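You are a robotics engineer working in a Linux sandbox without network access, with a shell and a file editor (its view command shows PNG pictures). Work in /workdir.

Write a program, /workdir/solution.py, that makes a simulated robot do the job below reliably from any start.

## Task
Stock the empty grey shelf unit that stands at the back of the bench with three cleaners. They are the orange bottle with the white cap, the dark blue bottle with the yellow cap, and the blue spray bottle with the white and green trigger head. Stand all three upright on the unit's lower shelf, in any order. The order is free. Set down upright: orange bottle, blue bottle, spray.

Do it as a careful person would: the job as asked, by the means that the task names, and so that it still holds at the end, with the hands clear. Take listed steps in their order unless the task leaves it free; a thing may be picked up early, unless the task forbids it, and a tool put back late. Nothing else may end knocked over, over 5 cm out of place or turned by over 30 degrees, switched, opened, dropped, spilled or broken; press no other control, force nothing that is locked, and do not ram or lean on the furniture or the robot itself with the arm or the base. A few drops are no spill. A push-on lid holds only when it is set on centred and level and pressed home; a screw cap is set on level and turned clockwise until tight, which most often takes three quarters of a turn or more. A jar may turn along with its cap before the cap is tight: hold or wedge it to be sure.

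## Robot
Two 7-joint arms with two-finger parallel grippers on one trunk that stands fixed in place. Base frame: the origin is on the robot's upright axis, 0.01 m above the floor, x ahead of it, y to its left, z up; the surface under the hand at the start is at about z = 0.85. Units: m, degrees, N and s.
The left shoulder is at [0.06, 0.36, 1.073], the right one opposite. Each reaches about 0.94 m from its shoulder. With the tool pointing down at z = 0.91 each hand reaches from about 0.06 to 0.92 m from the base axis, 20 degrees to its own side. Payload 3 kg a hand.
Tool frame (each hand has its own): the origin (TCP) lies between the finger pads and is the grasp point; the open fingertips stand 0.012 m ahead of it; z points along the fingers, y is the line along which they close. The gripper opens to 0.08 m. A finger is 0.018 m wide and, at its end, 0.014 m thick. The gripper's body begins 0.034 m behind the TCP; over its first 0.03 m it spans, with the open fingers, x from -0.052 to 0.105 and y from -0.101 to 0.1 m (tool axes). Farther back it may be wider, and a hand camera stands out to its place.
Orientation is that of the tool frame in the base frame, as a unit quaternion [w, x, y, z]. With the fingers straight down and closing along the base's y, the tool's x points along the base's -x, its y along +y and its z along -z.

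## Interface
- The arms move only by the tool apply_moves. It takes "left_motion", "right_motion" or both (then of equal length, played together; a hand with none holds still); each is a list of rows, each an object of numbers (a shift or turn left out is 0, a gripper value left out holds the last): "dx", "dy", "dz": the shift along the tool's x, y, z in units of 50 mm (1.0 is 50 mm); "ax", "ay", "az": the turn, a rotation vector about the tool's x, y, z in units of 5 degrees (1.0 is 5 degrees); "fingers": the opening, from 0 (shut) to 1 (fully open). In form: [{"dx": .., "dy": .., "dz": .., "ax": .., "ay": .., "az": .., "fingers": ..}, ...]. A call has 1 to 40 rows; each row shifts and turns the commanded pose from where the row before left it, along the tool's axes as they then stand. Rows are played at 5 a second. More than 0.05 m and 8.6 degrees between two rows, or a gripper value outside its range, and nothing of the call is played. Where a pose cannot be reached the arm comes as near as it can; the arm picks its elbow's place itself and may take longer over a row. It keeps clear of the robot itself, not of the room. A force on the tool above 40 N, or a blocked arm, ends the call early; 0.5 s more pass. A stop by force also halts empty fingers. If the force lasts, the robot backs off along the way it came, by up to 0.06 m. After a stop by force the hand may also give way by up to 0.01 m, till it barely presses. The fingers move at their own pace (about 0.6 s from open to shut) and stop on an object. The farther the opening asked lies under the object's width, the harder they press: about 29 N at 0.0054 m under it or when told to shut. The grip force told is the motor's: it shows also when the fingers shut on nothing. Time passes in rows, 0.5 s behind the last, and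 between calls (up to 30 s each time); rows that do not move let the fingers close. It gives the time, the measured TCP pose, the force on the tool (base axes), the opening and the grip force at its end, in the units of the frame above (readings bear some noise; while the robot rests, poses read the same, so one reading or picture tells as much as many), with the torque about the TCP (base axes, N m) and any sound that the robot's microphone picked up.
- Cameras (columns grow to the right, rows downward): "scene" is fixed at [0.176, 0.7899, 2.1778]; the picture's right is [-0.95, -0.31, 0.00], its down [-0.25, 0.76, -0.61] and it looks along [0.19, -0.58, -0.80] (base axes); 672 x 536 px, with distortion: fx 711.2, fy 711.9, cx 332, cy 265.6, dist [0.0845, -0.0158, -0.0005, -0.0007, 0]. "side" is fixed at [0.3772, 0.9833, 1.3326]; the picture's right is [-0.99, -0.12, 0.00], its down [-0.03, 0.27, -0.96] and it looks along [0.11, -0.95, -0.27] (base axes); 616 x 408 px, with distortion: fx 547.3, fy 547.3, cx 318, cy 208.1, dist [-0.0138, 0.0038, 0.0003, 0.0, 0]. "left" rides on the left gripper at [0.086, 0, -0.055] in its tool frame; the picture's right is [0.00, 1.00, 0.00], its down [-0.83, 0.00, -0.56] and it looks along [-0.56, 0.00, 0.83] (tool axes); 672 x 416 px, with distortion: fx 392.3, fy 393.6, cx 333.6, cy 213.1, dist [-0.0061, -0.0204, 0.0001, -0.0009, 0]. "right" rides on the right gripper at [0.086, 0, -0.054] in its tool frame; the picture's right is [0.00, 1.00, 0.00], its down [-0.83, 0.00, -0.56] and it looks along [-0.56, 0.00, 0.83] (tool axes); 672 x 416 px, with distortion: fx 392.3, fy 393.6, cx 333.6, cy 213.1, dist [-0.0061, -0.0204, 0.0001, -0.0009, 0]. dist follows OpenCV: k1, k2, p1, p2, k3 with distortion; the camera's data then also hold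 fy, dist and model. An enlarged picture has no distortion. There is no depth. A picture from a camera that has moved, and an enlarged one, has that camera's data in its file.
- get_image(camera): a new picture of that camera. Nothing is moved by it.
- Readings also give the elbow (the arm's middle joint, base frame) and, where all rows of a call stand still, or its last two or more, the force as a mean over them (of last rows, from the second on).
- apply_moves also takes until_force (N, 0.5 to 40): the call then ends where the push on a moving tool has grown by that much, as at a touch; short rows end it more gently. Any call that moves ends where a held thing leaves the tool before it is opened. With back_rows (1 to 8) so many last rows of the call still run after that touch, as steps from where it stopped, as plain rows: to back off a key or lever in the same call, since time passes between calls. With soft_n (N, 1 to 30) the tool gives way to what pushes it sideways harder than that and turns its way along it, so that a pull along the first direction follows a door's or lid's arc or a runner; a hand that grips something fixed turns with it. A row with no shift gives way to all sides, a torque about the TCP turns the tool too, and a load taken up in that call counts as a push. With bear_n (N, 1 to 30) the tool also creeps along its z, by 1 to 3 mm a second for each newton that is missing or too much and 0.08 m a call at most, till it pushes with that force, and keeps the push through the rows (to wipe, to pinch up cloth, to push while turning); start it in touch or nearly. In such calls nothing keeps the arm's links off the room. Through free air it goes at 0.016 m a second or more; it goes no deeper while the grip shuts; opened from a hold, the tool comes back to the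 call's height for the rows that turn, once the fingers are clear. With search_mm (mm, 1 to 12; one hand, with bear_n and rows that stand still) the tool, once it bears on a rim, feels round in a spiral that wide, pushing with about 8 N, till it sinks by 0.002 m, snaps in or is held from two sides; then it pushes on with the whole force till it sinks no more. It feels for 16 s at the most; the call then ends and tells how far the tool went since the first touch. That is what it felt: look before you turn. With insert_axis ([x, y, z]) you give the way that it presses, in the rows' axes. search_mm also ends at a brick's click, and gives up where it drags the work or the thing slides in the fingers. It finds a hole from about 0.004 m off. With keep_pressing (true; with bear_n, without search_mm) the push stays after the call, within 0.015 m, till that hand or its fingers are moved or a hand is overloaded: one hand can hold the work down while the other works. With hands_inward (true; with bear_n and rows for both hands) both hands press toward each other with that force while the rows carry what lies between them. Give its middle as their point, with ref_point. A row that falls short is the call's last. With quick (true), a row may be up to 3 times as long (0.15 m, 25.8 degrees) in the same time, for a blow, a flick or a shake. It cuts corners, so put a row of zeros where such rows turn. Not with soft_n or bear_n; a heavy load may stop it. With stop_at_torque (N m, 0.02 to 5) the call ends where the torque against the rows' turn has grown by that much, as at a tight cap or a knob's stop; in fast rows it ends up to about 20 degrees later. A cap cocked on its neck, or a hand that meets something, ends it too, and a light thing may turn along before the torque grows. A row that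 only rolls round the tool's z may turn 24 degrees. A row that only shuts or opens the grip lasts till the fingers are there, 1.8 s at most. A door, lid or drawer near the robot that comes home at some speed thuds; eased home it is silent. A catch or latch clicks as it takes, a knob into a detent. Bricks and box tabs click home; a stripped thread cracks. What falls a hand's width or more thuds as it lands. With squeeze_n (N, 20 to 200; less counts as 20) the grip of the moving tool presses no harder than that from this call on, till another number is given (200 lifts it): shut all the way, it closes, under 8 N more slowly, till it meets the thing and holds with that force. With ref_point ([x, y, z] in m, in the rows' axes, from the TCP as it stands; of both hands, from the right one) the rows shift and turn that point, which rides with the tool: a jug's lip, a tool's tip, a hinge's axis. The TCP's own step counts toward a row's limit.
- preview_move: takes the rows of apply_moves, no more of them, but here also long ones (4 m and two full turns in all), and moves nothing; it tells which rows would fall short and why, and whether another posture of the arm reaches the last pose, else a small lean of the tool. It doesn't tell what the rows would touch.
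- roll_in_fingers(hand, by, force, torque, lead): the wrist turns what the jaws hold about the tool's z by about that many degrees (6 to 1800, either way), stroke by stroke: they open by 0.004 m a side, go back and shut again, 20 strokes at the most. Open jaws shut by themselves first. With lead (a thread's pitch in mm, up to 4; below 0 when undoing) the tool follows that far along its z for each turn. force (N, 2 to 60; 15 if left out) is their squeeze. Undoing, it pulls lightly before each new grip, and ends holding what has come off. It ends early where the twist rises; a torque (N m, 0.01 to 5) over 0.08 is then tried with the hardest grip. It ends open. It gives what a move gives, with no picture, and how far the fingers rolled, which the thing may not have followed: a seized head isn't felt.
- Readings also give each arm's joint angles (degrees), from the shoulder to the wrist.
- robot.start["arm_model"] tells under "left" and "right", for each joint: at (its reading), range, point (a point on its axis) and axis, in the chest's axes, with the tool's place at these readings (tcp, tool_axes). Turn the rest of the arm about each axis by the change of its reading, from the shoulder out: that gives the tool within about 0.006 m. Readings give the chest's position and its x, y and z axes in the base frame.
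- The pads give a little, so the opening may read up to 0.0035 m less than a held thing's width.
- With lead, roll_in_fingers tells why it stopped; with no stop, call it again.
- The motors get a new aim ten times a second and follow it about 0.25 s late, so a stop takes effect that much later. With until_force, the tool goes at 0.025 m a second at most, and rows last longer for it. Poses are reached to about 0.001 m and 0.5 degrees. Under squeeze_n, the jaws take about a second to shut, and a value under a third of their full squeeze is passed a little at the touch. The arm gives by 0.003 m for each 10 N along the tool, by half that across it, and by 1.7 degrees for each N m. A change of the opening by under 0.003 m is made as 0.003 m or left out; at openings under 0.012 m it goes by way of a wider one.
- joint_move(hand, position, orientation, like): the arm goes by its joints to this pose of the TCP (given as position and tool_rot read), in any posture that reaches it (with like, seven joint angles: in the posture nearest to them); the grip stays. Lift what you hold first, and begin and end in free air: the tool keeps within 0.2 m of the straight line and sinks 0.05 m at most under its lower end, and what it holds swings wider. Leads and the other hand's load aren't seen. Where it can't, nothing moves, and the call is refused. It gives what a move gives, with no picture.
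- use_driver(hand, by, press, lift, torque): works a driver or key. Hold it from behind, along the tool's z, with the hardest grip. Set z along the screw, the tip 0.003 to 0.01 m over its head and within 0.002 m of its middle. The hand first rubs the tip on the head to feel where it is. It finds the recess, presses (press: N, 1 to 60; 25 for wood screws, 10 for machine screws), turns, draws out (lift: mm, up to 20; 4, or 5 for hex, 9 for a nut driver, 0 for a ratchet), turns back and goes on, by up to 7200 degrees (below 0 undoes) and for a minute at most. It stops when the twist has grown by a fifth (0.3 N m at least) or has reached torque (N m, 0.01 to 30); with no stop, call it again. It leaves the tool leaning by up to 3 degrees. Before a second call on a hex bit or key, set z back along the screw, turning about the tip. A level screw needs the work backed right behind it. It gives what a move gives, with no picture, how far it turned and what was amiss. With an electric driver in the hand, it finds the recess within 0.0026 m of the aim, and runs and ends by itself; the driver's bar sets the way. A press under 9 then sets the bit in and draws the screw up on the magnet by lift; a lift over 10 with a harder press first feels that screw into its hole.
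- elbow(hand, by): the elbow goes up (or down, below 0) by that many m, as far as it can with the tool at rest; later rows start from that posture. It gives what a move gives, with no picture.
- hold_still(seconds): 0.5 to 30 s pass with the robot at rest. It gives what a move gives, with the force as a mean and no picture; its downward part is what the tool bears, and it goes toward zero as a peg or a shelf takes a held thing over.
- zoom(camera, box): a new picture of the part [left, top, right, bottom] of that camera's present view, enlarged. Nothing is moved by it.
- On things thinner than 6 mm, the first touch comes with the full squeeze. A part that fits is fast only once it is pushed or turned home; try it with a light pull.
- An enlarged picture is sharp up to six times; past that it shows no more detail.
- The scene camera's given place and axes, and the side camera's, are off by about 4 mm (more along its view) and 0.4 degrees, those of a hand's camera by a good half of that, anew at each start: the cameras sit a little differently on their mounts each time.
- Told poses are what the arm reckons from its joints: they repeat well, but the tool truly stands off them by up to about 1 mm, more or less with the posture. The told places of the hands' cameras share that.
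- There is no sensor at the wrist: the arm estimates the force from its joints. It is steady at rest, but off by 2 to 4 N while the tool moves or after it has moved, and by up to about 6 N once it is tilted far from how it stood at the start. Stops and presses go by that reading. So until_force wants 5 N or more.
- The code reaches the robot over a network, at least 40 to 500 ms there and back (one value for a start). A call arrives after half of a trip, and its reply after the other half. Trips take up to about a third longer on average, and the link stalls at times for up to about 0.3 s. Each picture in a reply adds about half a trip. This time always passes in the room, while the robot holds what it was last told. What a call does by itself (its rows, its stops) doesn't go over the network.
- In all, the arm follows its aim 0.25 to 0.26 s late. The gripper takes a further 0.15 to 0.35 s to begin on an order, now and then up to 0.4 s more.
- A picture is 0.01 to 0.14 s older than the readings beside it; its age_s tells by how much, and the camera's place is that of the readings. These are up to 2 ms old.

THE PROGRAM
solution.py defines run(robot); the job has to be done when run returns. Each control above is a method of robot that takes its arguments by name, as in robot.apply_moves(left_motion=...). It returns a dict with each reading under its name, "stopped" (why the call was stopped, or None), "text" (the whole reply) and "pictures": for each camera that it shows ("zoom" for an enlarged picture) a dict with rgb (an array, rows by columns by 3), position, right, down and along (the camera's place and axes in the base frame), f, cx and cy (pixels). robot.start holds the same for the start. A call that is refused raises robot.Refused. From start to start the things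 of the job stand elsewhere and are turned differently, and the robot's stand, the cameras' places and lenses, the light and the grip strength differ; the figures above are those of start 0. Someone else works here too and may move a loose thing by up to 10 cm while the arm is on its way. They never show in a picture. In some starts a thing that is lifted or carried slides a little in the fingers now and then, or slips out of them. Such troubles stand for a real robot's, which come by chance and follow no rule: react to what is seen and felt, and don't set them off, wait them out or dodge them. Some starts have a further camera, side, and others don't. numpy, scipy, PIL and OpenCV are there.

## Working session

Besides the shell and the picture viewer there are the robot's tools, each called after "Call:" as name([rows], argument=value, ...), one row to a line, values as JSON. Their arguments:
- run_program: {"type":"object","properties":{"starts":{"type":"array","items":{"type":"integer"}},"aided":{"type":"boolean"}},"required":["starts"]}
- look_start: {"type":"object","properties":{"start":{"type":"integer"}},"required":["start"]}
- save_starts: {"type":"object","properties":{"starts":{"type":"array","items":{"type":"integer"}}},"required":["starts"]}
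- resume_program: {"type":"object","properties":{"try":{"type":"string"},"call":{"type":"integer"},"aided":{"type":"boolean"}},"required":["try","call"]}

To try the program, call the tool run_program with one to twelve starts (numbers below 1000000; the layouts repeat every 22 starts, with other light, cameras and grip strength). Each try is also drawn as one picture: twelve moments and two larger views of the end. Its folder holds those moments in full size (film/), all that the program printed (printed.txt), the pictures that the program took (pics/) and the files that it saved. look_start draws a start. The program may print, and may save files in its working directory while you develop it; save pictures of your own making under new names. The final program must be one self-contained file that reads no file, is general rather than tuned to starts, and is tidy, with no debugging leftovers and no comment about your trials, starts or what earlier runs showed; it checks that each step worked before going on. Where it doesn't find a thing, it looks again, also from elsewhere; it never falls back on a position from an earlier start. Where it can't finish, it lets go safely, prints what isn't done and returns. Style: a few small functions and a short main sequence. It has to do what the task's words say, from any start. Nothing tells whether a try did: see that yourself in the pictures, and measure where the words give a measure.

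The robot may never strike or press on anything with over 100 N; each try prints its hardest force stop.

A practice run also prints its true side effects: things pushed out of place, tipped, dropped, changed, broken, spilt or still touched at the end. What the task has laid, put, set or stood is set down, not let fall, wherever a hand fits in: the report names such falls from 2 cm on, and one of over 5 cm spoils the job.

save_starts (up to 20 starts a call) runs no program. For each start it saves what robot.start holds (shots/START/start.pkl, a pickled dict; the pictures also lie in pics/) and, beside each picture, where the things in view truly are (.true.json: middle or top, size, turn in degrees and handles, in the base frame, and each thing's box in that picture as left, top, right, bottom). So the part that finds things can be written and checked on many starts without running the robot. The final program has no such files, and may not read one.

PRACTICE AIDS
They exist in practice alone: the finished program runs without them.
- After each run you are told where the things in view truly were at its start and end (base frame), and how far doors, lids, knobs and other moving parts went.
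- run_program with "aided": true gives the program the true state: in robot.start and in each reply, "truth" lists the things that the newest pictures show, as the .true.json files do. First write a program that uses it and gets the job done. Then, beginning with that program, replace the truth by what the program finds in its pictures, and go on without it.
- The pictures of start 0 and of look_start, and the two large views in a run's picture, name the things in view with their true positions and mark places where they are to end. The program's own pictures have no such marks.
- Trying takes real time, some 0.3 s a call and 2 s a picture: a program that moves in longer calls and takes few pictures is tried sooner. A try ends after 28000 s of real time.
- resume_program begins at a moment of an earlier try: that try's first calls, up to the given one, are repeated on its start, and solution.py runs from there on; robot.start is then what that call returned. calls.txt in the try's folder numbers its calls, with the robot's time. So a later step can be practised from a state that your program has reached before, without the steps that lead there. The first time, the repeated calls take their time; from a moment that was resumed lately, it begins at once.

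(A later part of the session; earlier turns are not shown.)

View /workdir/dev/scenes0.png

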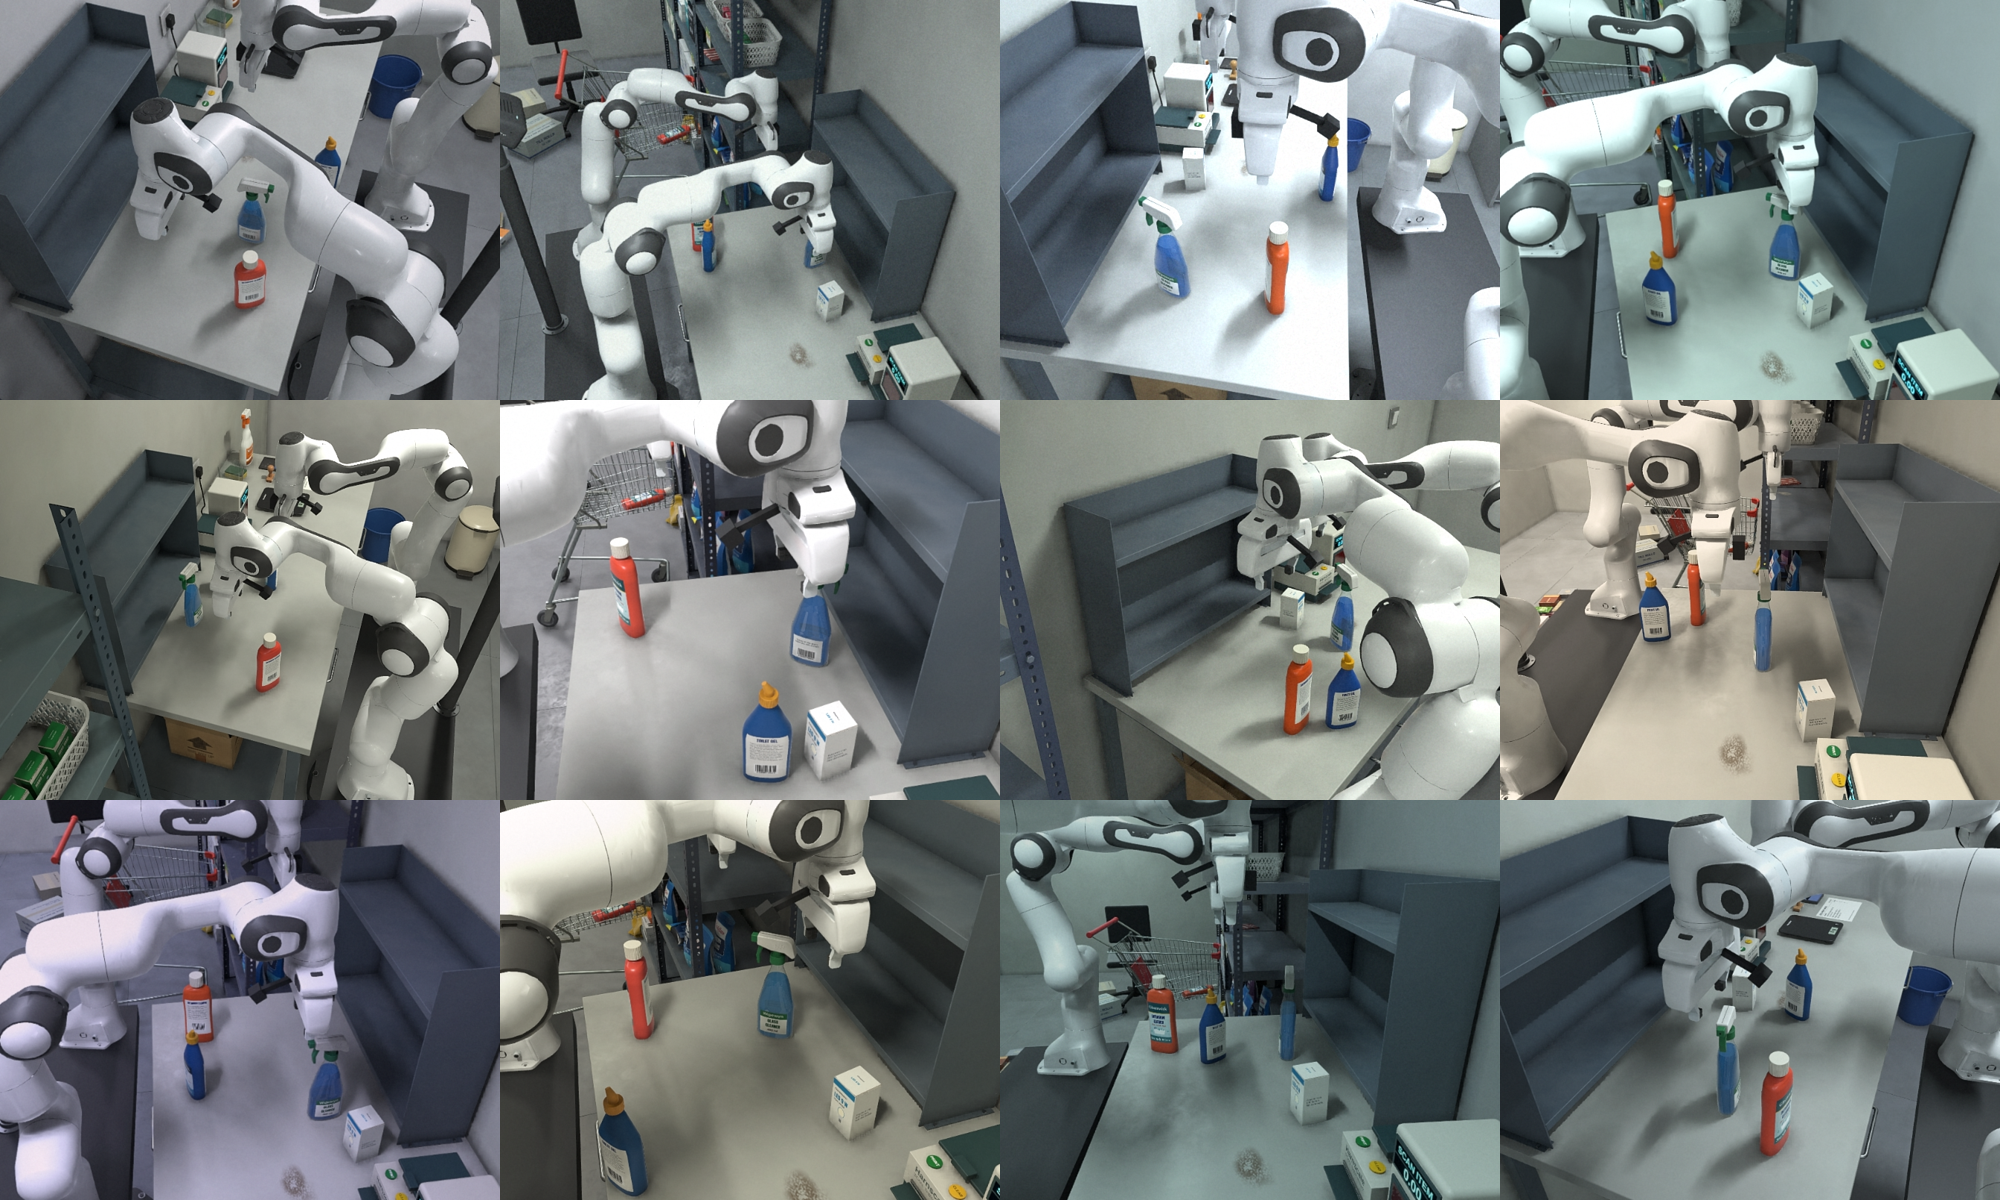

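View /workdir/dev/scenes1.png

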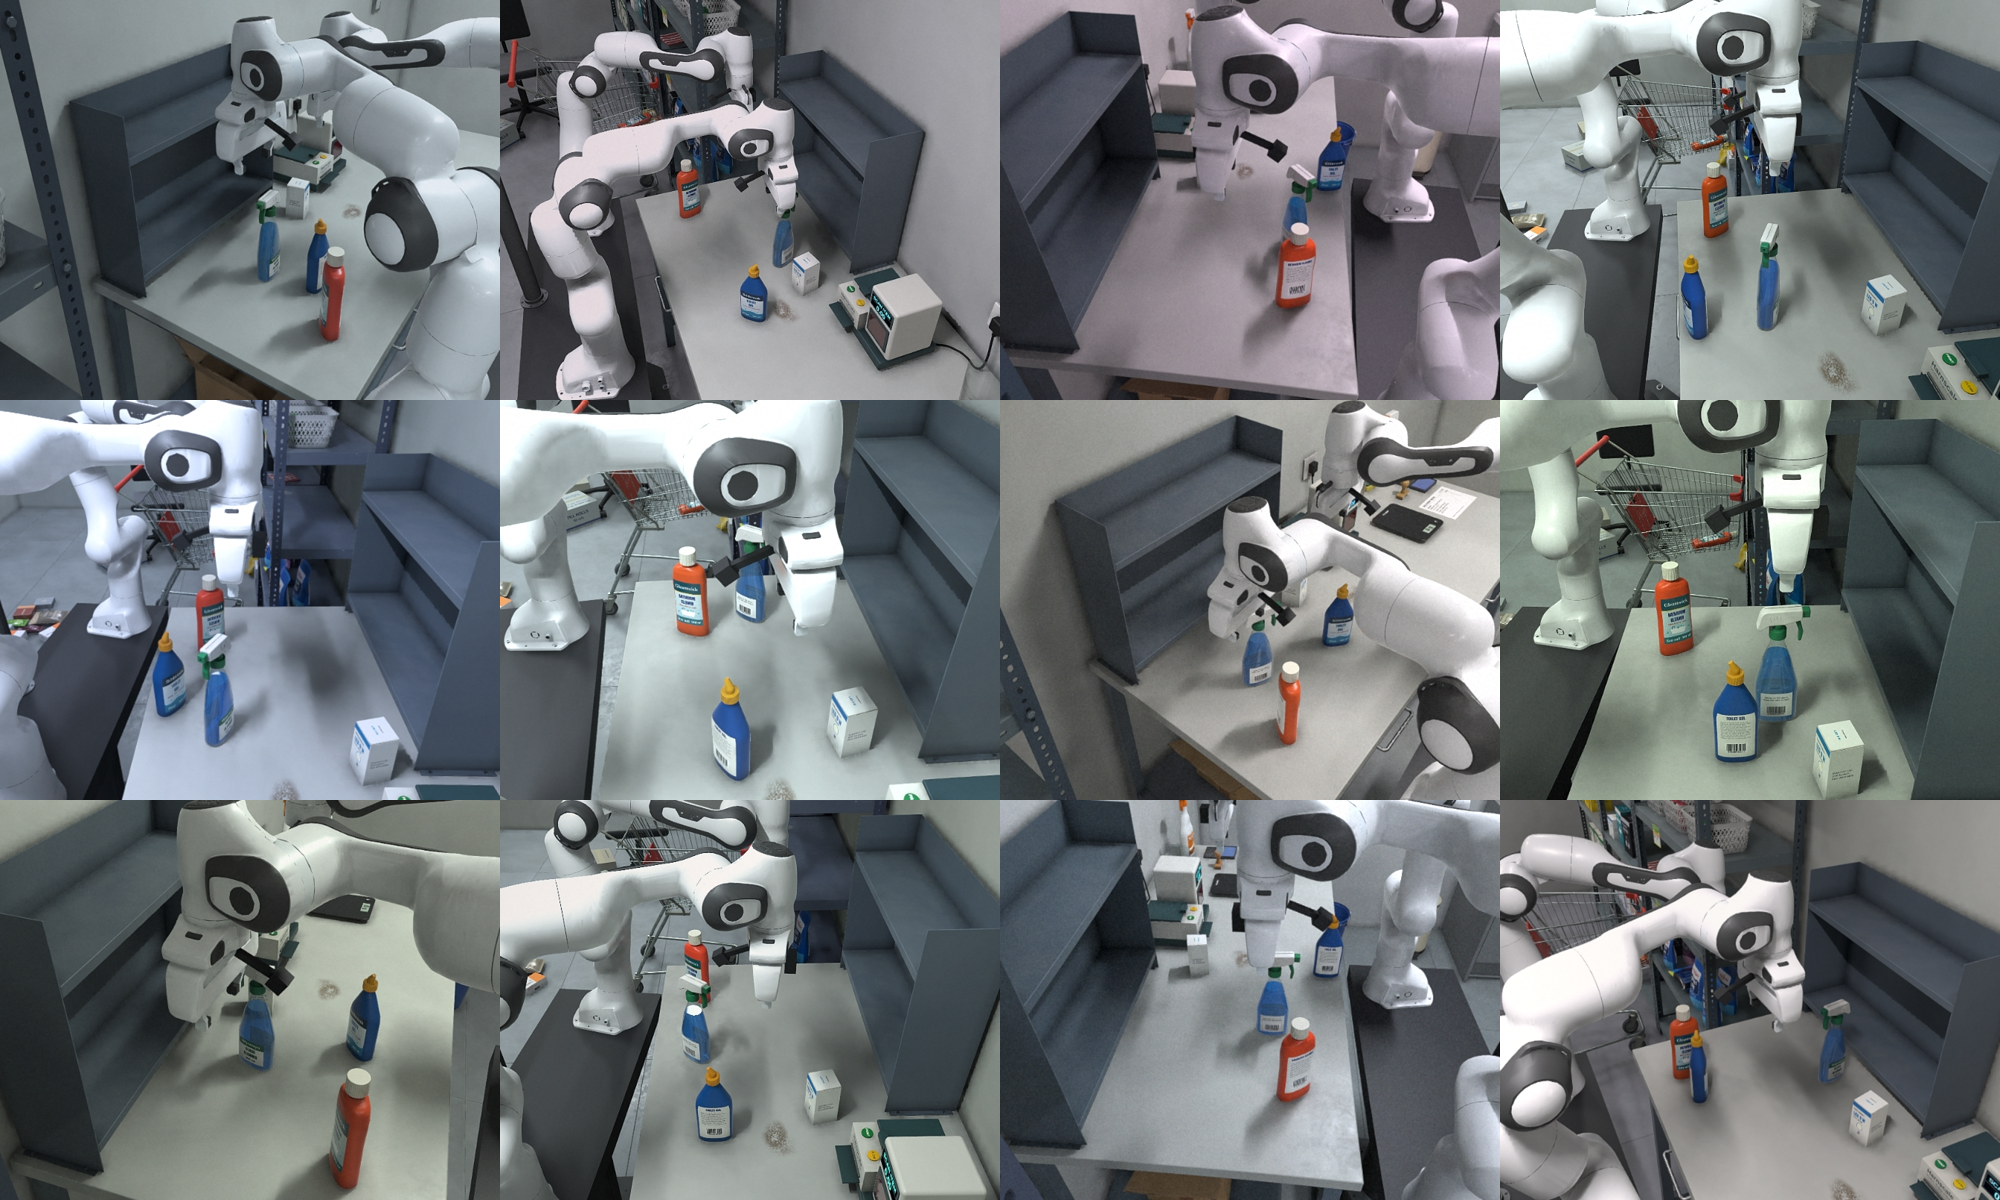

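```bash
cd /workdir; python3 -c "
from PIL import Image
ims=[Image.open(f'/workdir/shots/{s}/pics/000_{c}.png') for s,c in [(10,'scene'),(19,'scene'),(6,'scene'),(7,'scene')]]
W=Image.new('RGB',(2*1008,2*804))
for i,m in enumerate(ims): W.paste(m.resize((int(m.width*1.5),int(m.height*1.5)),Image.LANCZOS),((i%2)*1008,(i//2)*804))
W.save(f'/workdir/dev/a.png'); print([m.size for m in ims])
"; python3 -c "
import json,glob,pickle
S=set()
for s in range(40):
    T={}
    for f in glob.glob(f'shots/{s}/pics/*.true.json'):
        for t in json.load(open(f))['things']: S.add((t['name'],str(t.get('size'))))
    st=pickle.load(open(f'shots/{s}/start.pkl','rb'))
    if s<12: print(s,[(c,p['rgb'].shape[:2],p['f']) for c,p in st['pictures'].items()])
for x in sorted(S): print(x)
"
```

```text
[(672, 536), (672, 536), (672, 536), (672, 536)]
0 [('scene', (536, 672), 711.2), ('right', (416, 672), 392.3), ('left', (416, 672), 392.3), ('side', (408, 616), 547.3)]
1 [('scene', (536, 672), 711.2), ('right', (416, 672), 392.3), ('left', (416, 672), 392.3), ('side', (408, 616), 554.6)]
2 [('scene', (536, 672), 598.9), ('right', (416, 672), 392.3), ('left', (416, 672), 392.3), ('side', (408, 616), 554.6)]
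3 [('scene', (536, 672), 711.2), ('right', (416, 672), 392.3), ('left', (416, 672), 392.3), ('side', (408, 616), 554.6)]
4 [('scene', (536, 672), 711.2), ('right', (416, 672), 392.3), ('left', (416, 672), 392.3), ('side', (408, 616), 541.9)]
5 [('scene', (536, 672), 711.2), ('right', (416, 672), 392.3), ('left', (416, 672), 392.3), ('side', (408, 616), 554.6)]
6 [('scene', (536, 672), 711.2), ('right', (416, 672), 392.3), ('left', (416, 672), 392.3), ('side', (408, 616), 554.6)]
7 [('scene', (536, 672), 530.7), ('right', (416, 672), 392.3), ('left', (416, 672), 392.3), ('side', (408, 616), 552.9)]
8 [('scene', (536, 672), 711.2), ('right', (416, 672), 392.3), ('left', (416, 672), 392.3), ('side', (408, 616), 554.6)]
9 [('scene', (536, 672), 711.2), ('right', (416, 672), 392.3), ('left', (416, 672), 392.3), ('side', (408, 616), 554.6)]
10 [('scene', (536, 672), 521.1), ('right', (416, 672), 392.3), ('left', (416, 672), 392.3), ('side', (408, 616), 543.4)]
11 [('scene', (536, 672), 603.2), ('right', (416, 672), 392.3), ('left', (416, 672), 392.3), ('side', (408, 616), 554.6)]
('bathroom cleaner bottle', '[0.086, 0.045, 0.226]')
('bathroom cleaner cap', '[0.037, 0.037, 0.03]')
('boxed bulb', '[0.06, 0.06, 0.115]')
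('clear key', 'None')
('front glass spray trigger', 'None')
('glass cleaner spray', '[0.101, 0.048, 0.258]')
('hand soap box', '[0.055, 0.032, 0.085]')
('labeller roll lid', 'None')
('lower display shelf', '[0.58, 0.15]')
('price labeller', '[0.24, 0.215, 0.215]')
('print key', 'None')
('toilet gel bottle', '[0.08, 0.045, 0.188]')
('toilet gel cap', '[0.03, 0.03, 0.041]')
```

View /workdir/dev/a.png

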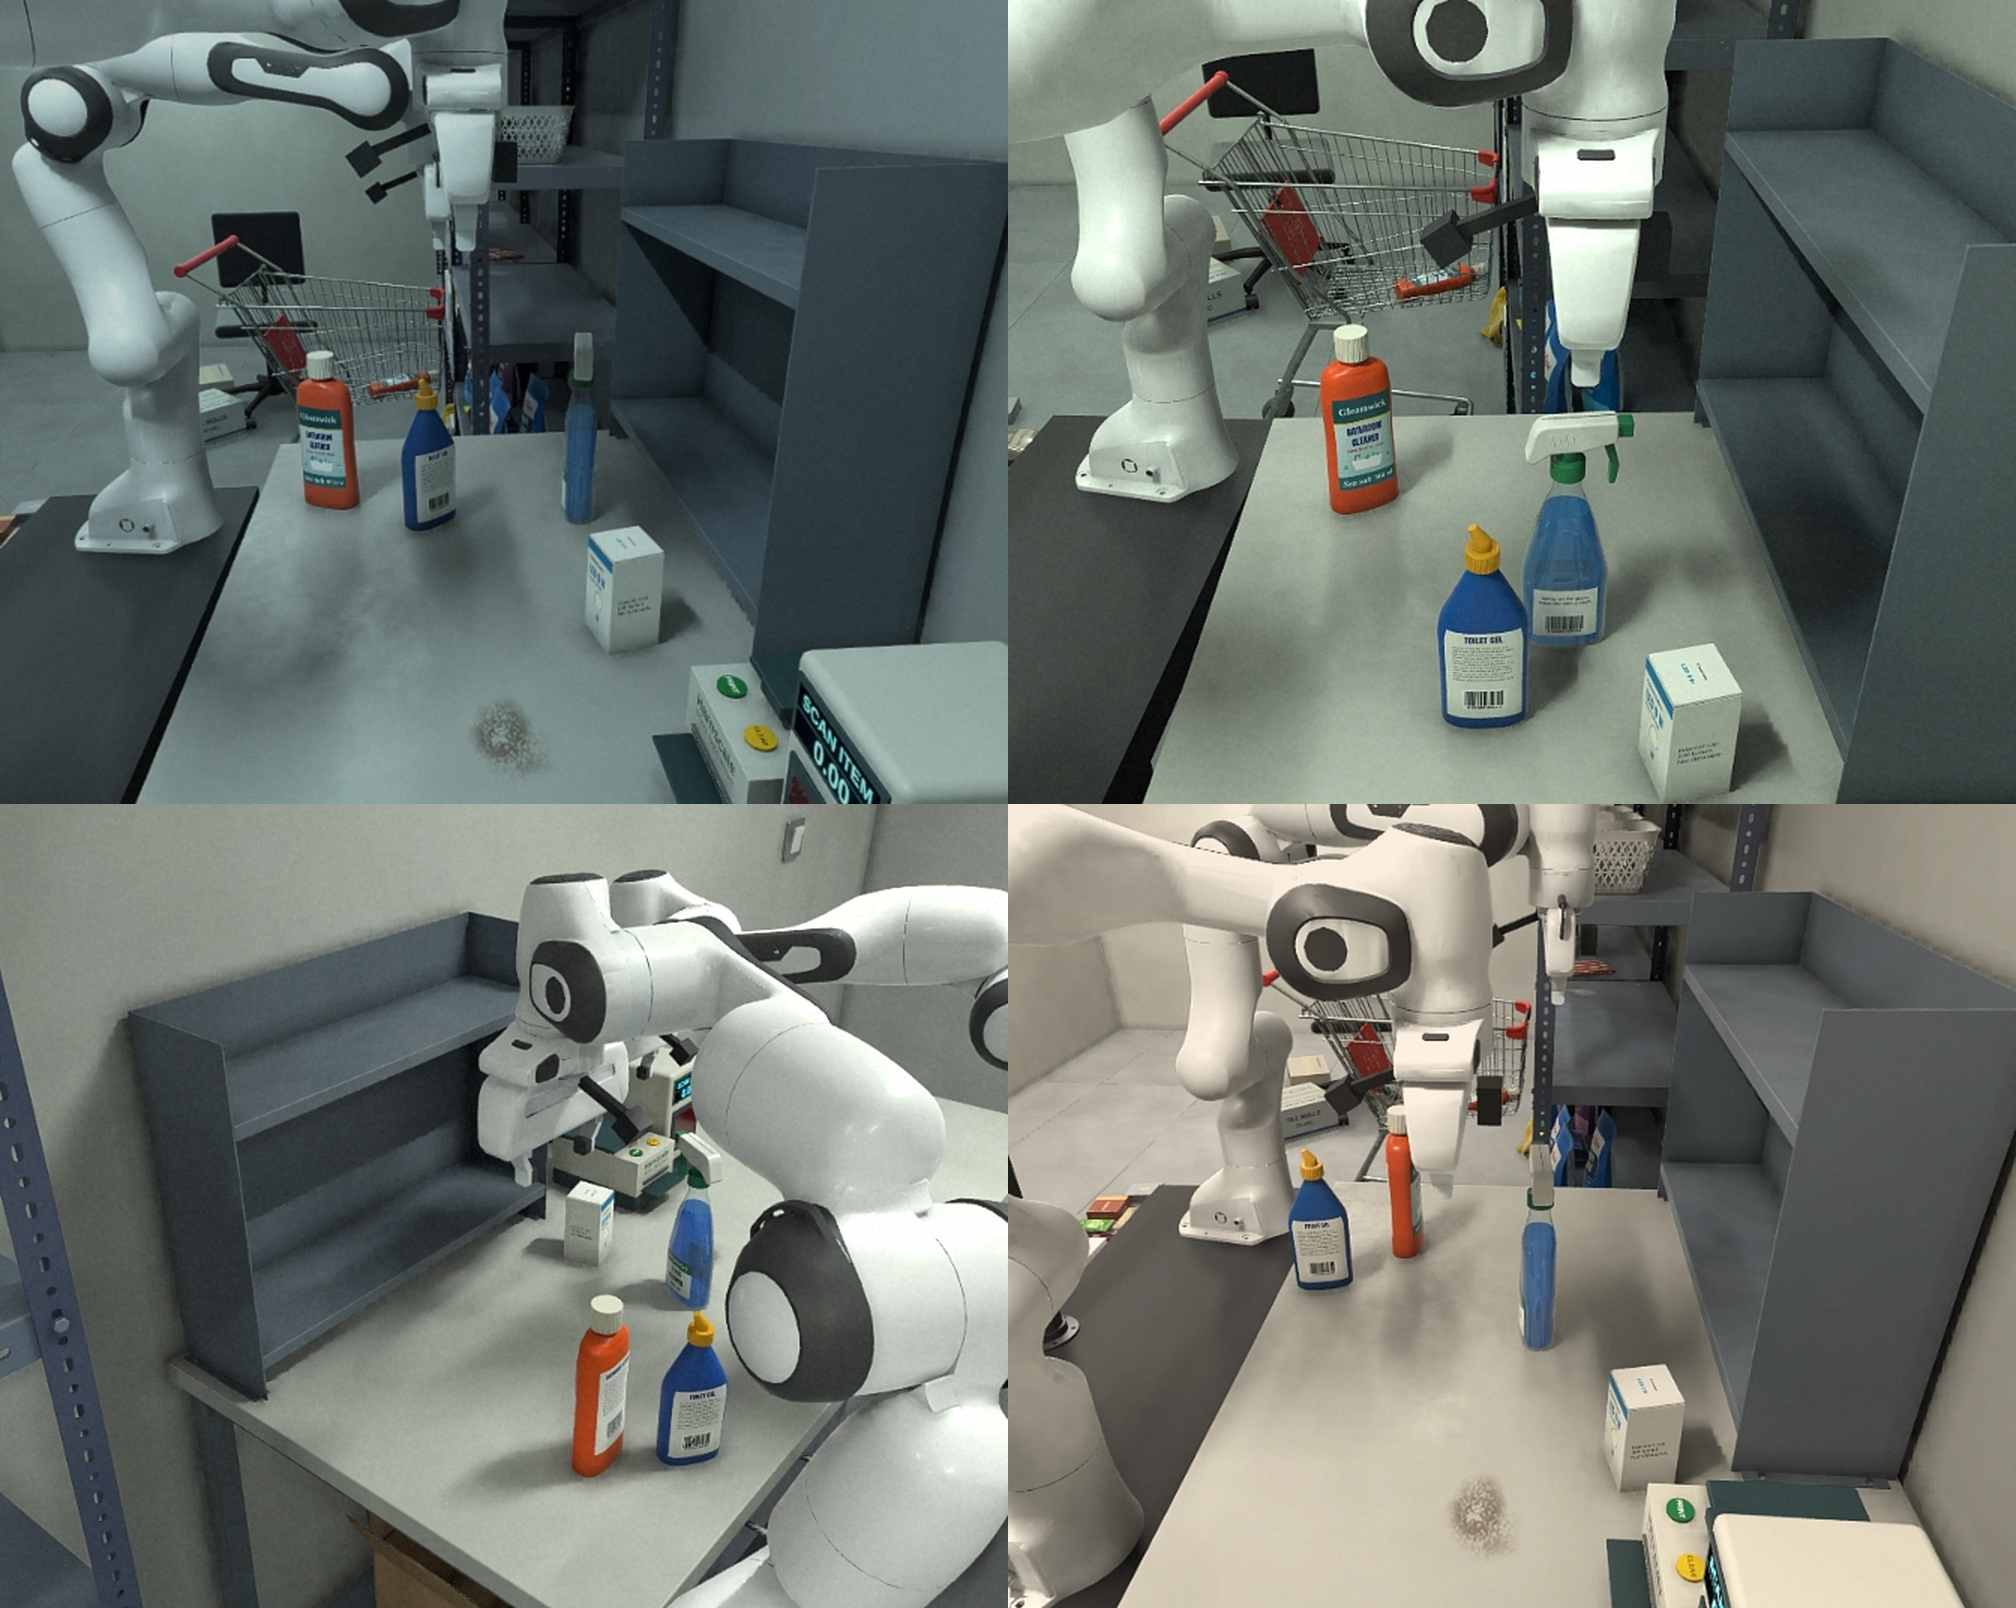

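```bash
cd /workdir; cat > dev/lib.py <<'EOF'
import json,glob,pickle,numpy as np,cv2
def load(s):
    st=pickle.load(open(f'/workdir/shots/{s}/start.pkl','rb'))
    T={}
    for f in glob.glob(f'/workdir/shots/{s}/pics/*.true.json'):
        for t in json.load(open(f))['things']: T[t['name']]=t
    return st,T
def loadpic(path):
    p=json.load(open(path.replace('.png','.json')))
    p={k:(np.array(v) if isinstance(v,list) else v) for k,v in p.items()}
    p['rgb']=cv2.imread(path)[:,:,::-1].copy()
    return p
def project(p,P):
    P=np.atleast_2d(P)-p['position']
    z=P@p['along']; x=P@p['right']/z; y=P@p['down']/z
    if 'dist' in p:
        k1,k2,p1,p2,k3=p['dist']; r=x*x+y*y; g=1+k1*r+k2*r*r+k3*r**3
        x,y=x*g+2*p1*x*y+p2*(r+2*x*x),y*g+p1*(r+2*y*y)+2*p2*x*y
    return np.stack([p['cx']+p['f']*x,p['cy']+p.get('fy',p['f'])*y],-1)
def ray(p,uv):
    uv=np.atleast_2d(np.array(uv,float))
    K=np.array([[p['f'],0,p['cx']],[0,p.get('fy',p['f']),p['cy']],[0,0,1]])
    n=cv2.undistortPoints(uv[:,None],K,np.array(p.get('dist',np.zeros(5)),float))[:,0]
    d=n[:,:1]*p['right']+n[:,1:]*p['down']+p['along']
    return d/np.linalg.norm(d,axis=1,keepdims=True)
def shelf_frame(T):
    s=T['lower display shelf']; a=np.radians(s['yaw']+90)
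    R=np.array([[np.cos(a),-np.sin(a),0],[np.sin(a),np.cos(a),0],[0,0,1]])
    return np.array(s['top']),R
EOF
cat > dev/m1.py <<'EOF'
from lib import *
# hand-picked pixel positions (in 1.5x mosaic) intersected with the side-panel planes
def hit(s,uv,off,yl):
    st,T=load(s); p=st['pictures']['scene']; o,R=shelf_frame(T)
    d=ray(p,(np.array(uv)-off)/1.5)[0]; c=(p['position']-o)@R; d=d@R
    t=(yl-c[1])/d[1]; return np.round(c+t*d,3)
print('near top front',hit(10,(817,169),(0,0),-0.295))
print('far top front',hit(10,(626,141),(0,0),0.295), 'far top back',hit(10,(727,139),(0,0),0.295))
print('far upper shelf front',hit(10,(622,207),(0,0),0.295),'back',hit(10,(722,205),(0,0),0.295),'lip bottom',hit(10,(622,222),(0,0),0.295))
print('far lower shelf front',hit(10,(612,399),(0,0),0.295),'back',hit(10,(705,396),(0,0),0.295))
print('near bottom front',hit(10,(752,655),(0,0),-0.295),'back',hit(10,(913,642),(0,0),-0.295))
o=(1008,0)
print('19 far top front',hit(19,(1735,40),o,0.295),'back',hit(19,(1886,38),o,0.295))
print('19 upper front',hit(19,(1726,131),o,0.295),'back',hit(19,(1872,128),o,0.295),'lip',hit(19,(1726,150),o,0.295))
print('19 lower front',hit(19,(1698,379),o,0.295),'back',hit(19,(1826,377),o,0.295))
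o=(1008,804)
print('7 near top front',hit(7,(1825,1010),o,-0.295),'bottom front',hit(7,(1735,1470),o,-0.295),'bottom back',hit(7,(1900,1478),o,-0.295))
print('7 upper front',hit(7,(1684,965),o,0.295),'back',hit(7,(1800,964),o,0.295),'lip',hit(7,(1684,980),o,0.295))
print('7 lower front',hit(7,(1662,1163),o,0.295),'back',hit(7,(1763,1163),o,0.295))
o=(0,804)
print('6 near top front',hit(6,(222,1045),o,0.295),'back',hit(6,(130,1013),o,0.295),'bottom front',hit(6,(266,1398),o,0.295),'bottom back',hit(6,(186,1355),o,0.295))
print('6 upper top',hit(6,(233,1124),o,0.295),'lip',hit(6,(235,1140),o,0.295),'lower',hit(6,(261,1357),o,0.295),hit(6,(263,1370),o,0.295))
EOF
cd dev; python3 m1.py
```

```text
near top front [-0.065 -0.295  0.435]
far top front [-0.078  0.295  0.439] far top back [0.082 0.295 0.44 ]
far upper shelf front [-0.078  0.295  0.34 ] back [0.085 0.295 0.34 ] lip bottom [-0.077  0.295  0.317]
far lower shelf front [-0.077  0.295  0.015] back [0.089 0.295 0.014]
near bottom front [-0.065 -0.295 -0.06 ] back [ 0.109 -0.295 -0.053]
19 far top front [-0.087  0.295  0.428] back [0.079 0.295 0.427]
19 upper front [-0.085  0.295  0.329] back [0.083 0.295 0.329] lip [-0.082  0.295  0.307]
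19 lower front [-0.085  0.295  0.001] back [0.084 0.295 0.001]
7 near top front [-0.075 -0.295  0.427] bottom front [-0.077 -0.295 -0.076] bottom back [ 0.094 -0.295 -0.075]
7 upper front [-0.09   0.295  0.335] back [0.077 0.295 0.336] lip [-0.088  0.295  0.313]
7 lower front [-0.091  0.295  0.009] back [0.076 0.295 0.012]
6 near top front [-0.072  0.295  0.419] back [0.096 0.295 0.418] bottom front [-0.064  0.295 -0.087] bottom back [ 0.11   0.295 -0.098]
6 upper top [-0.072  0.295  0.322] lip [-0.071  0.295  0.302] lower [-0.065  0.295 -0.018] [-0.065  0.295 -0.039]
```

```bash
cd /workdir; cat > solution.py <<'EOF'
import numpy as np
def project(p,P):
    P=np.atleast_2d(P)-p['position']
    z=P@p['along']; x=P@p['right']/z; y=P@p['down']/z
    return np.stack([p['cx']+p['f']*x,p['cy']+p.get('fy',p['f'])*y],-1)
def run(robot):
    s=robot.start
    print(s['truth'])
    T={t['name']:t for t in (s['truth'] if isinstance(s['truth'],list) else s['truth']['things'])}
    for cam in ('scene','side'):
        p=s['pictures'][cam]
        pts=[T[n]['centre'] for n in ('bathroom cleaner bottle','toilet gel bottle','glass cleaner spray')]
        pts+=[np.array(s['left_position'])+[0,0,0.1],np.array(s['right_position'])+[0,0,0.1]]
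        for c in pts:
            u,v=project(p,c)[0]; r=0.17*p['f']/np.linalg.norm(np.array(c)-p['position'])
            try:
                z=robot.zoom(camera=cam,box=[int(u-r),int(v-r),int(u+r),int(v+r)])
                print(cam,c,z['pictures']['zoom']['rgb'].shape,z.get('time'))
            except robot.Refused as e: print('refused',e)
    r=robot.preview_move(left_motion=[dict(ay=-18)])
    print(r)
    r=robot.preview_move(left_motion=[dict(ay=18)])
    print(r)
    r=robot.apply_moves(left_motion=[dict(ay=1.5)]*4)
    print({k:v for k,v in r.items() if k!='pictures'}, list(r['pictures']))
    r=robot.get_image(camera='left')
    print({k:v for k,v in r.items() if k!='pictures'}, list(r['pictures']))
    import inspect
    print([m for m in dir(robot) if not m.startswith('_')])
EOF
```

```text
(no output)
```

Call:
run_program(starts=[0], aided=true)

```text
start 0: the program ran to its end; ended at 7 s after 14 calls; force stops 0; side effects: none; picture: runs/003_start0/film.png
truly, at the start (base frame, m): bathroom cleaner bottle middle [0.37, 0.163, 0.963], turned 33.0 degrees; lower display shelf top [0.886, 0.024, 0.92], turned -91.0 degrees; toilet gel bottle middle [0.271, -0.296, 0.944], turned 2.0 degrees; glass cleaner spray middle [0.422, -0.036, 0.979], turned 1.0 degrees; bathroom cleaner cap middle [0.37, 0.163, 1.065], turned 33.0 degrees; front glass spray trigger middle [0.39, -0.036, 1.063], turned to -0.0 degrees (shut 0.0, open 20.0); toilet gel cap middle [0.271, -0.296, 1.045], turned 2.0 degrees; boxed bulb middle [0.67, -0.284, 0.908], turned -79.0 degrees; print key middle [0.715, -0.425, 0.952], slid to -0.0 (shut 0.0, open 0.002)
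truly, at the end (base frame, m): bathroom cleaner bottle middle [0.37, 0.163, 0.963], turned 33.0 degrees; lower display shelf top [0.886, 0.024, 0.92], turned -91.0 degrees; toilet gel bottle middle [0.271, -0.296, 0.944], turned 2.0 degrees; glass cleaner spray middle [0.422, -0.036, 0.979], turned 1.0 degrees; bathroom cleaner cap middle [0.37, 0.163, 1.065], turned 33.0 degrees; front glass spray trigger middle [0.39, -0.036, 1.063], turned to -0.0 degrees (shut 0.0, open 20.0); toilet gel cap middle [0.271, -0.296, 1.045], turned 2.0 degrees; boxed bulb middle [0.67, -0.284, 0.908], turned -79.0 degrees; print key middle [0.715, -0.425, 0.952], slid to -0.0 (shut 0.0, open 0.002); clear key middle [0.715, -0.48, 0.952], slid to -0.0 (shut 0.0, open 0.002)
truly, parts that move: front glass spray trigger turns from 0 (shut) to 20 (open) degrees: -0 at the start, -0 to -0 on the way, -0 at the end; print key slides from 0 (shut) to 2 (open) mm: -0 at the start, -0 to -0 on the way, -0 at the end; clear key slides from 0 (shut) to 2 (open) mm: -0 at the start, -0 to -0 on the way, -0 at the end
 spray trigger', 'centre': [0.39, -0.036, 1.063], 'handles': [[0.383, -0.036, 1.058]], 'moves': 'turns', 'axis': [0.01, -1.0, 0.0], 'pivot': [0.394, -0.036, 1.086], 'now': -0.0, 'shut_open': [0.0, 20.0]}, {'name': 'toilet gel cap', 'centre': [0.271, -0.296, 1.045], 'size': [0.03, 0.03, 0.041], 'yaw': 2.0, 'tilt': 0, 'foot_top_z': [1.025, 1.065]}, {'name': 'boxed bulb', 'centre': [0.67, -0.284, 0.908], 'size': [0.06, 0.06, 0.115], 'yaw': -79.0, 'tilt': 0, 'foot_top_z': [0.85, 0.965]}, {'name': 'print key', 'centre': [0.715, -0.425, 0.952], 'handles': [[0.715, -0.425, 0.954]], 'moves': 'slides', 'axis': [0.0, 0.0, -1.0], 'now': -0.0, 'shut_open': [0.0, 0.002]}, {'name': 'clear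 key', 'centre': [0.715, -0.48, 0.952], 'handles': [[0.715, -0.48, 0.954]], 'moves': 'slides', 'axis': [0.0, 0.0, -1.0], 'now': -0.0, 'shut_open': [0.0, 0.002]}]} []
{'stopped': None, 'text': 'taken', 'taken': '', 'truth': [{'name': 'bathroom cleaner bottle', 'centre': [0.37, 0.163, 0.963], 'size': [0.086, 0.045, 0.226], 'yaw': 33.0, 'tilt': 0, 'foot_top_z': [0.85, 1.076]}, {'name': 'lower display shelf', 'top': [0.886, 0.024, 0.92], 'size': [0.58, 0.15], 'yaw': -91.0}, {'name': 'toilet gel bottle', 'centre': [0.271, -0.296, 0.944], 'size': [0.08, 0.045, 0.188], 'yaw': 2.0, 'tilt': 0, 'foot_top_z': [0.85, 1.038]}, {'name': 'glass cleaner spray', 'centre': [0.422, -0.036, 0.979], 'size': [0.101, 0.048, 0.258], 'yaw': 1.0, 'tilt': 0, 'foot_top_z': [0.85, 1.108]}, {'name': 'bathroom cleaner cap', 'centre': [0.37, 0.163, 1.065], 'size': [0.037, 0.037, 0.03], 'yaw': 33.0, 'tilt': 0, 'foot_top_z': [1.05, 1.08]}, {'name': 'front glass spray trigger', 'centre': [0.39, -0.036, 1.063], 'handles': [[0.383, -0.036, 1.058]], 'moves': 'turns', 'axis': [0.01, -1.0, 0.0], 'pivot': [0.394, -0.036, 1.086], 'now': -0.0, 'shut_open': [0.0, 20.0]}, {'name': 'toilet gel cap', 'centre': [0.271, -0.296, 1.045], 'size': [0.03, 0.03, 0.041], 'yaw': 2.0, 'tilt': 0, 'foot_top_z': [1.025, 1.065]}, {'name': 'boxed bulb', 'centre': [0.67, -0.284, 0.908], 'size': [0.06, 0.06, 0.115], 'yaw': -79.0, 'tilt': 0, 'foot_top_z': [0.85, 0.965]}, {'name': 'print key', 'centre': [0.715, -0.425, 0.952], 'handles': [[0.715, -0.425, 0.954]], 'moves': 'slides', 'axis': [0.0, 0.0, -1.0], 'now': -0.0, 'shut_open': [0.0, 0.002]}, {'name': 'clear key', 'centre': [0.715, -0.48, 0.952], 'handles': [[0.715, -0.48, 0.954]], 'moves': 'slides', 'axis': [0.0, 0.0, -1.0], 'now': -0.0, 'shut_open': [0.0, 0.002]}]} ['left']
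['Refused', 'start']
```

```bash
cd /workdir; ls runs/003_start0 runs/003_start0/*/; cat runs/003_start0/calls.txt; grep -v "^\[" runs/003_start0/printed.txt | cut -c1-900
```

```text
runs/003_start0:
calls.txt
film
film.png
pics
printed.txt
solution.py

runs/003_start0/film/:
00_0s.png
01_0s.png
02_0s.png
03_6s.png
04_6s.png
05_6s.png
06_6s.png
07_6s.png
08_6s.png
09_7s.png
10_7s.png
11_7s.png

runs/003_start0/pics/:
000_left.json
000_left.png
000_right.json
000_right.png
000_scene.json
000_scene.png
000_side.json
000_side.png
001_zoom.json
001_zoom.png
002_zoom.json
002_zoom.png
003_zoom.json
003_zoom.png
004_zoom.json
004_zoom.png
005_zoom.json
005_zoom.png
006_zoom.json
006_zoom.png
007_zoom.json
007_zoom.png
012_left.json
012_left.png
1 0.2 s zoom
2 0.6 s zoom
3 1.1 s zoom
4 1.6 s zoom
5 2.3 s zoom
6 2.8 s zoom
7 3.2 s zoom
8 4.3 s preview_move
9 4.6 s preview_move
10 6.3 s apply_moves
11 6.6 s get_image
scene [0.37, 0.163, 0.963] (538, 672, 3) None
scene [0.271, -0.296, 0.944] (538, 672, 3) None
scene [0.422, -0.036, 0.979] (538, 672, 3) None
scene [0.522  0.2258 1.3817] (538, 672, 3) None
refused -27 is not a number from 0 to 536
side [0.37, 0.163, 0.963] (411, 616, 3) None
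side [0.271, -0.296, 0.944] (411, 616, 3) None
side [0.422, -0.036, 0.979] (411, 616, 3) None
refused -107 is not a number from 0 to 408
refused -39 is not a number from 0 to 408
{'stopped': None, 'text': 'every row is in reach', 'every row is in reach': '', 'truth': [{'name': 'bathroom cleaner bottle', 'centre': [0.37, 0.163, 0.963], 'size': [0.086, 0.045, 0.226], 'yaw': 33.0, 'tilt': 0, 'foot_top_z': [0.85, 1.076]}, {'name': 'lower display shelf', 'top': [0.886, 0.024, 0.92], 'size': [0.58, 0.15], 'yaw': -91.0}, {'name': 'toilet gel bottle', 'centre': [0.271, -0.296, 0.944], 'size': [0.08, 0.045, 0.188], 'yaw': 2.0, 'tilt': 0, 'foot_top_z': [0.85, 1.038]}, {'name': 'glass cleaner spray', 'centre': [0.422, -0.036, 0.979], 'size': [0.101, 0.048, 0.258], 'yaw': 1.0, 'tilt': 0, 'foot_top_z': [0.85, 1.108]}, {'name': 'bathroom cleaner cap', 'centre': [0.37, 0.163, 1.065], 'size': [0.037, 0.037, 0.03], 'yaw': 33.0, 'tilt': 0, 'foot_top_z': [1.05, 1.08]}, {'name': 'front glass spray trigger', 'centre': [0.39, -0.036, 1.063], 'handles': [[0.383, -0.036, 1.058]], 'moves
{'stopped': None, 'text': 'every row is in reach', 'every row is in reach': '', 'truth': [{'name': 'bathroom cleaner bottle', 'centre': [0.37, 0.163, 0.963], 'size': [0.086, 0.045, 0.226], 'yaw': 33.0, 'tilt': 0, 'foot_top_z': [0.85, 1.076]}, {'name': 'lower display shelf', 'top': [0.886, 0.024, 0.92], 'size': [0.58, 0.15], 'yaw': -91.0}, {'name': 'toilet gel bottle', 'centre': [0.271, -0.296, 0.944], 'size': [0.08, 0.045, 0.188], 'yaw': 2.0, 'tilt': 0, 'foot_top_z': [0.85, 1.038]}, {'name': 'glass cleaner spray', 'centre': [0.422, -0.036, 0.979], 'size': [0.101, 0.048, 0.258], 'yaw': 1.0, 'tilt': 0, 'foot_top_z': [0.85, 1.108]}, {'name': 'bathroom cleaner cap', 'centre': [0.37, 0.163, 1.065], 'size': [0.037, 0.037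, 0.03], 'yaw': 33.0, 'tilt': 0, 'foot_top_z': [1.05, 1.08]}, {'name': 'front glass spray trigger', 'centre': [0.39, -0.036, 1.063], 'handles': [[0.383, -0.036, 1.058]], 'moves
{'stopped': None, 'text': "time: 6.3\nleft_position: [0.5224, 0.2256, 1.2816]\nleft_tool_rot: [-0.257, 0.0, 0.966, 0.001]\nleft_ft_force: [-0.1, 0.5, -0.4]\nleft_torque: [0.01, -0.05, -0.12]\nleft_finger_gap: 0.0801\nleft_grip_force: 0.2\nleft_joint angles: [6.8, 9.7, 6.8, 72.8, 6.9, 126.4, 16.5]\nleft_elbow: [0.192, 0.334, 1.371]\nright_position: [0.4861, -0.2534, 1.2669]\nright_tool_rot: [0.0, 0.001, 1.0, 0.0]\nright_ft_force: [-0.2, 0.1, -0.5]\nright_torque: [-0.08, -0.04, -0.21]\nright_finger_gap: 0.0801\nright_grip_force: 0.1\nright_joint angles: [7.2, -20.8, 5.4, 111.7, 1.9, 89.0, 12.3]\nright_elbow: [0.024, -0.3569, 1.3981]\nleft joints allow a turn about the tool's z of: [230.0, -100.0]\nchest position: [0.0003, -0.0, 1.0729]\nchest axes: [[1.0, -0.0001, -0.0002], [0.0001, 1.0, 0.0], [0.0002, 0.0, 1.0]]", 'time': 6.3, 'left_position': [0.5224, 0.2256, 1.2816], 'left_tool_rot': [-
{'stopped': None, 'text': 'taken', 'taken': '', 'truth': [{'name': 'bathroom cleaner bottle', 'centre': [0.37, 0.163, 0.963], 'size': [0.086, 0.045, 0.226], 'yaw': 33.0, 'tilt': 0, 'foot_top_z': [0.85, 1.076]}, {'name': 'lower display shelf', 'top': [0.886, 0.024, 0.92], 'size': [0.58, 0.15], 'yaw': -91.0}, {'name': 'toilet gel bottle', 'centre': [0.271, -0.296, 0.944], 'size': [0.08, 0.045, 0.188], 'yaw': 2.0, 'tilt': 0, 'foot_top_z': [0.85, 1.038]}, {'name': 'glass cleaner spray', 'centre': [0.422, -0.036, 0.979], 'size': [0.101, 0.048, 0.258], 'yaw': 1.0, 'tilt': 0, 'foot_top_z': [0.85, 1.108]}, {'name': 'bathroom cleaner cap', 'centre': [0.37, 0.163, 1.065], 'size': [0.037, 0.037, 0.03], 'yaw': 33.0, 'tilt': 0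, 'foot_top_z': [1.05, 1.08]}, {'name': 'front glass spray trigger', 'centre': [0.39, -0.036, 1.063], 'handles': [[0.383, -0.036, 1.058]], 'moves': 'turns', 'axis': [0.01, -1.0,
```

```bash
cd /workdir/dev; cat ../runs/003_start0/pics/005_zoom.json; echo; cat > m2.py <<'EOF'
from lib import *
st,T=load(0)
out=[]
for f,n in (('005','bathroom cleaner bottle'),('006','toilet gel bottle'),('007','glass cleaner spray')):
    p=loadpic(f'../runs/003_start0/pics/{f}_zoom.png'); t=T[n]; a=np.radians(t['yaw'])
    u=np.array([np.cos(a),np.sin(a),0]); o=np.array([*t['centre'][:2],0.85])
    s,z=np.meshgrid(np.arange(0.08,-0.08,-0.00025),np.arange(0.28,-0.02,-0.00025))
    P=o+s[...,None]*u+z[...,None]*[0,0,1]
    uv=project(p,P.reshape(-1,3)).reshape(*s.shape,2).astype(np.float32)
    im=cv2.remap(p['rgb'],uv[...,0],uv[...,1],cv2.INTER_CUBIC)[:,:,::-1].copy()
    for k in range(0,im.shape[0],40):
        cv2.line(im,(0,k),(im.shape[1],k),(0,255,255) if k%200==120 else (90,90,90),1); cv2.putText(im,f'{280-k//4}',(2,k-2),0,0.4,(0,0,0))
    for k in range(0,im.shape[1],40):
        cv2.line(im,(k,0),(k,im.shape[0]),(0,255,255) if k==320 else (90,90,90),1); cv2.putText(im,f'{80-k//4}',(k+2,12),0,0.4,(0,0,0))
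    out.append(im)
cv2.imwrite('a.png',np.hstack(out))
EOF
python3 m2.py
```

```text
{"position": [0.3772, 0.9833, 1.3326], "right": [-0.993, -0.1178, 0.0], "down": [-0.0324, 0.2727, -0.9616], "along": [0.1133, -0.9549, -0.2746], "f": 1083.3, "cx": 181.8, "cy": 43.8, "age_s": 0.036}
```

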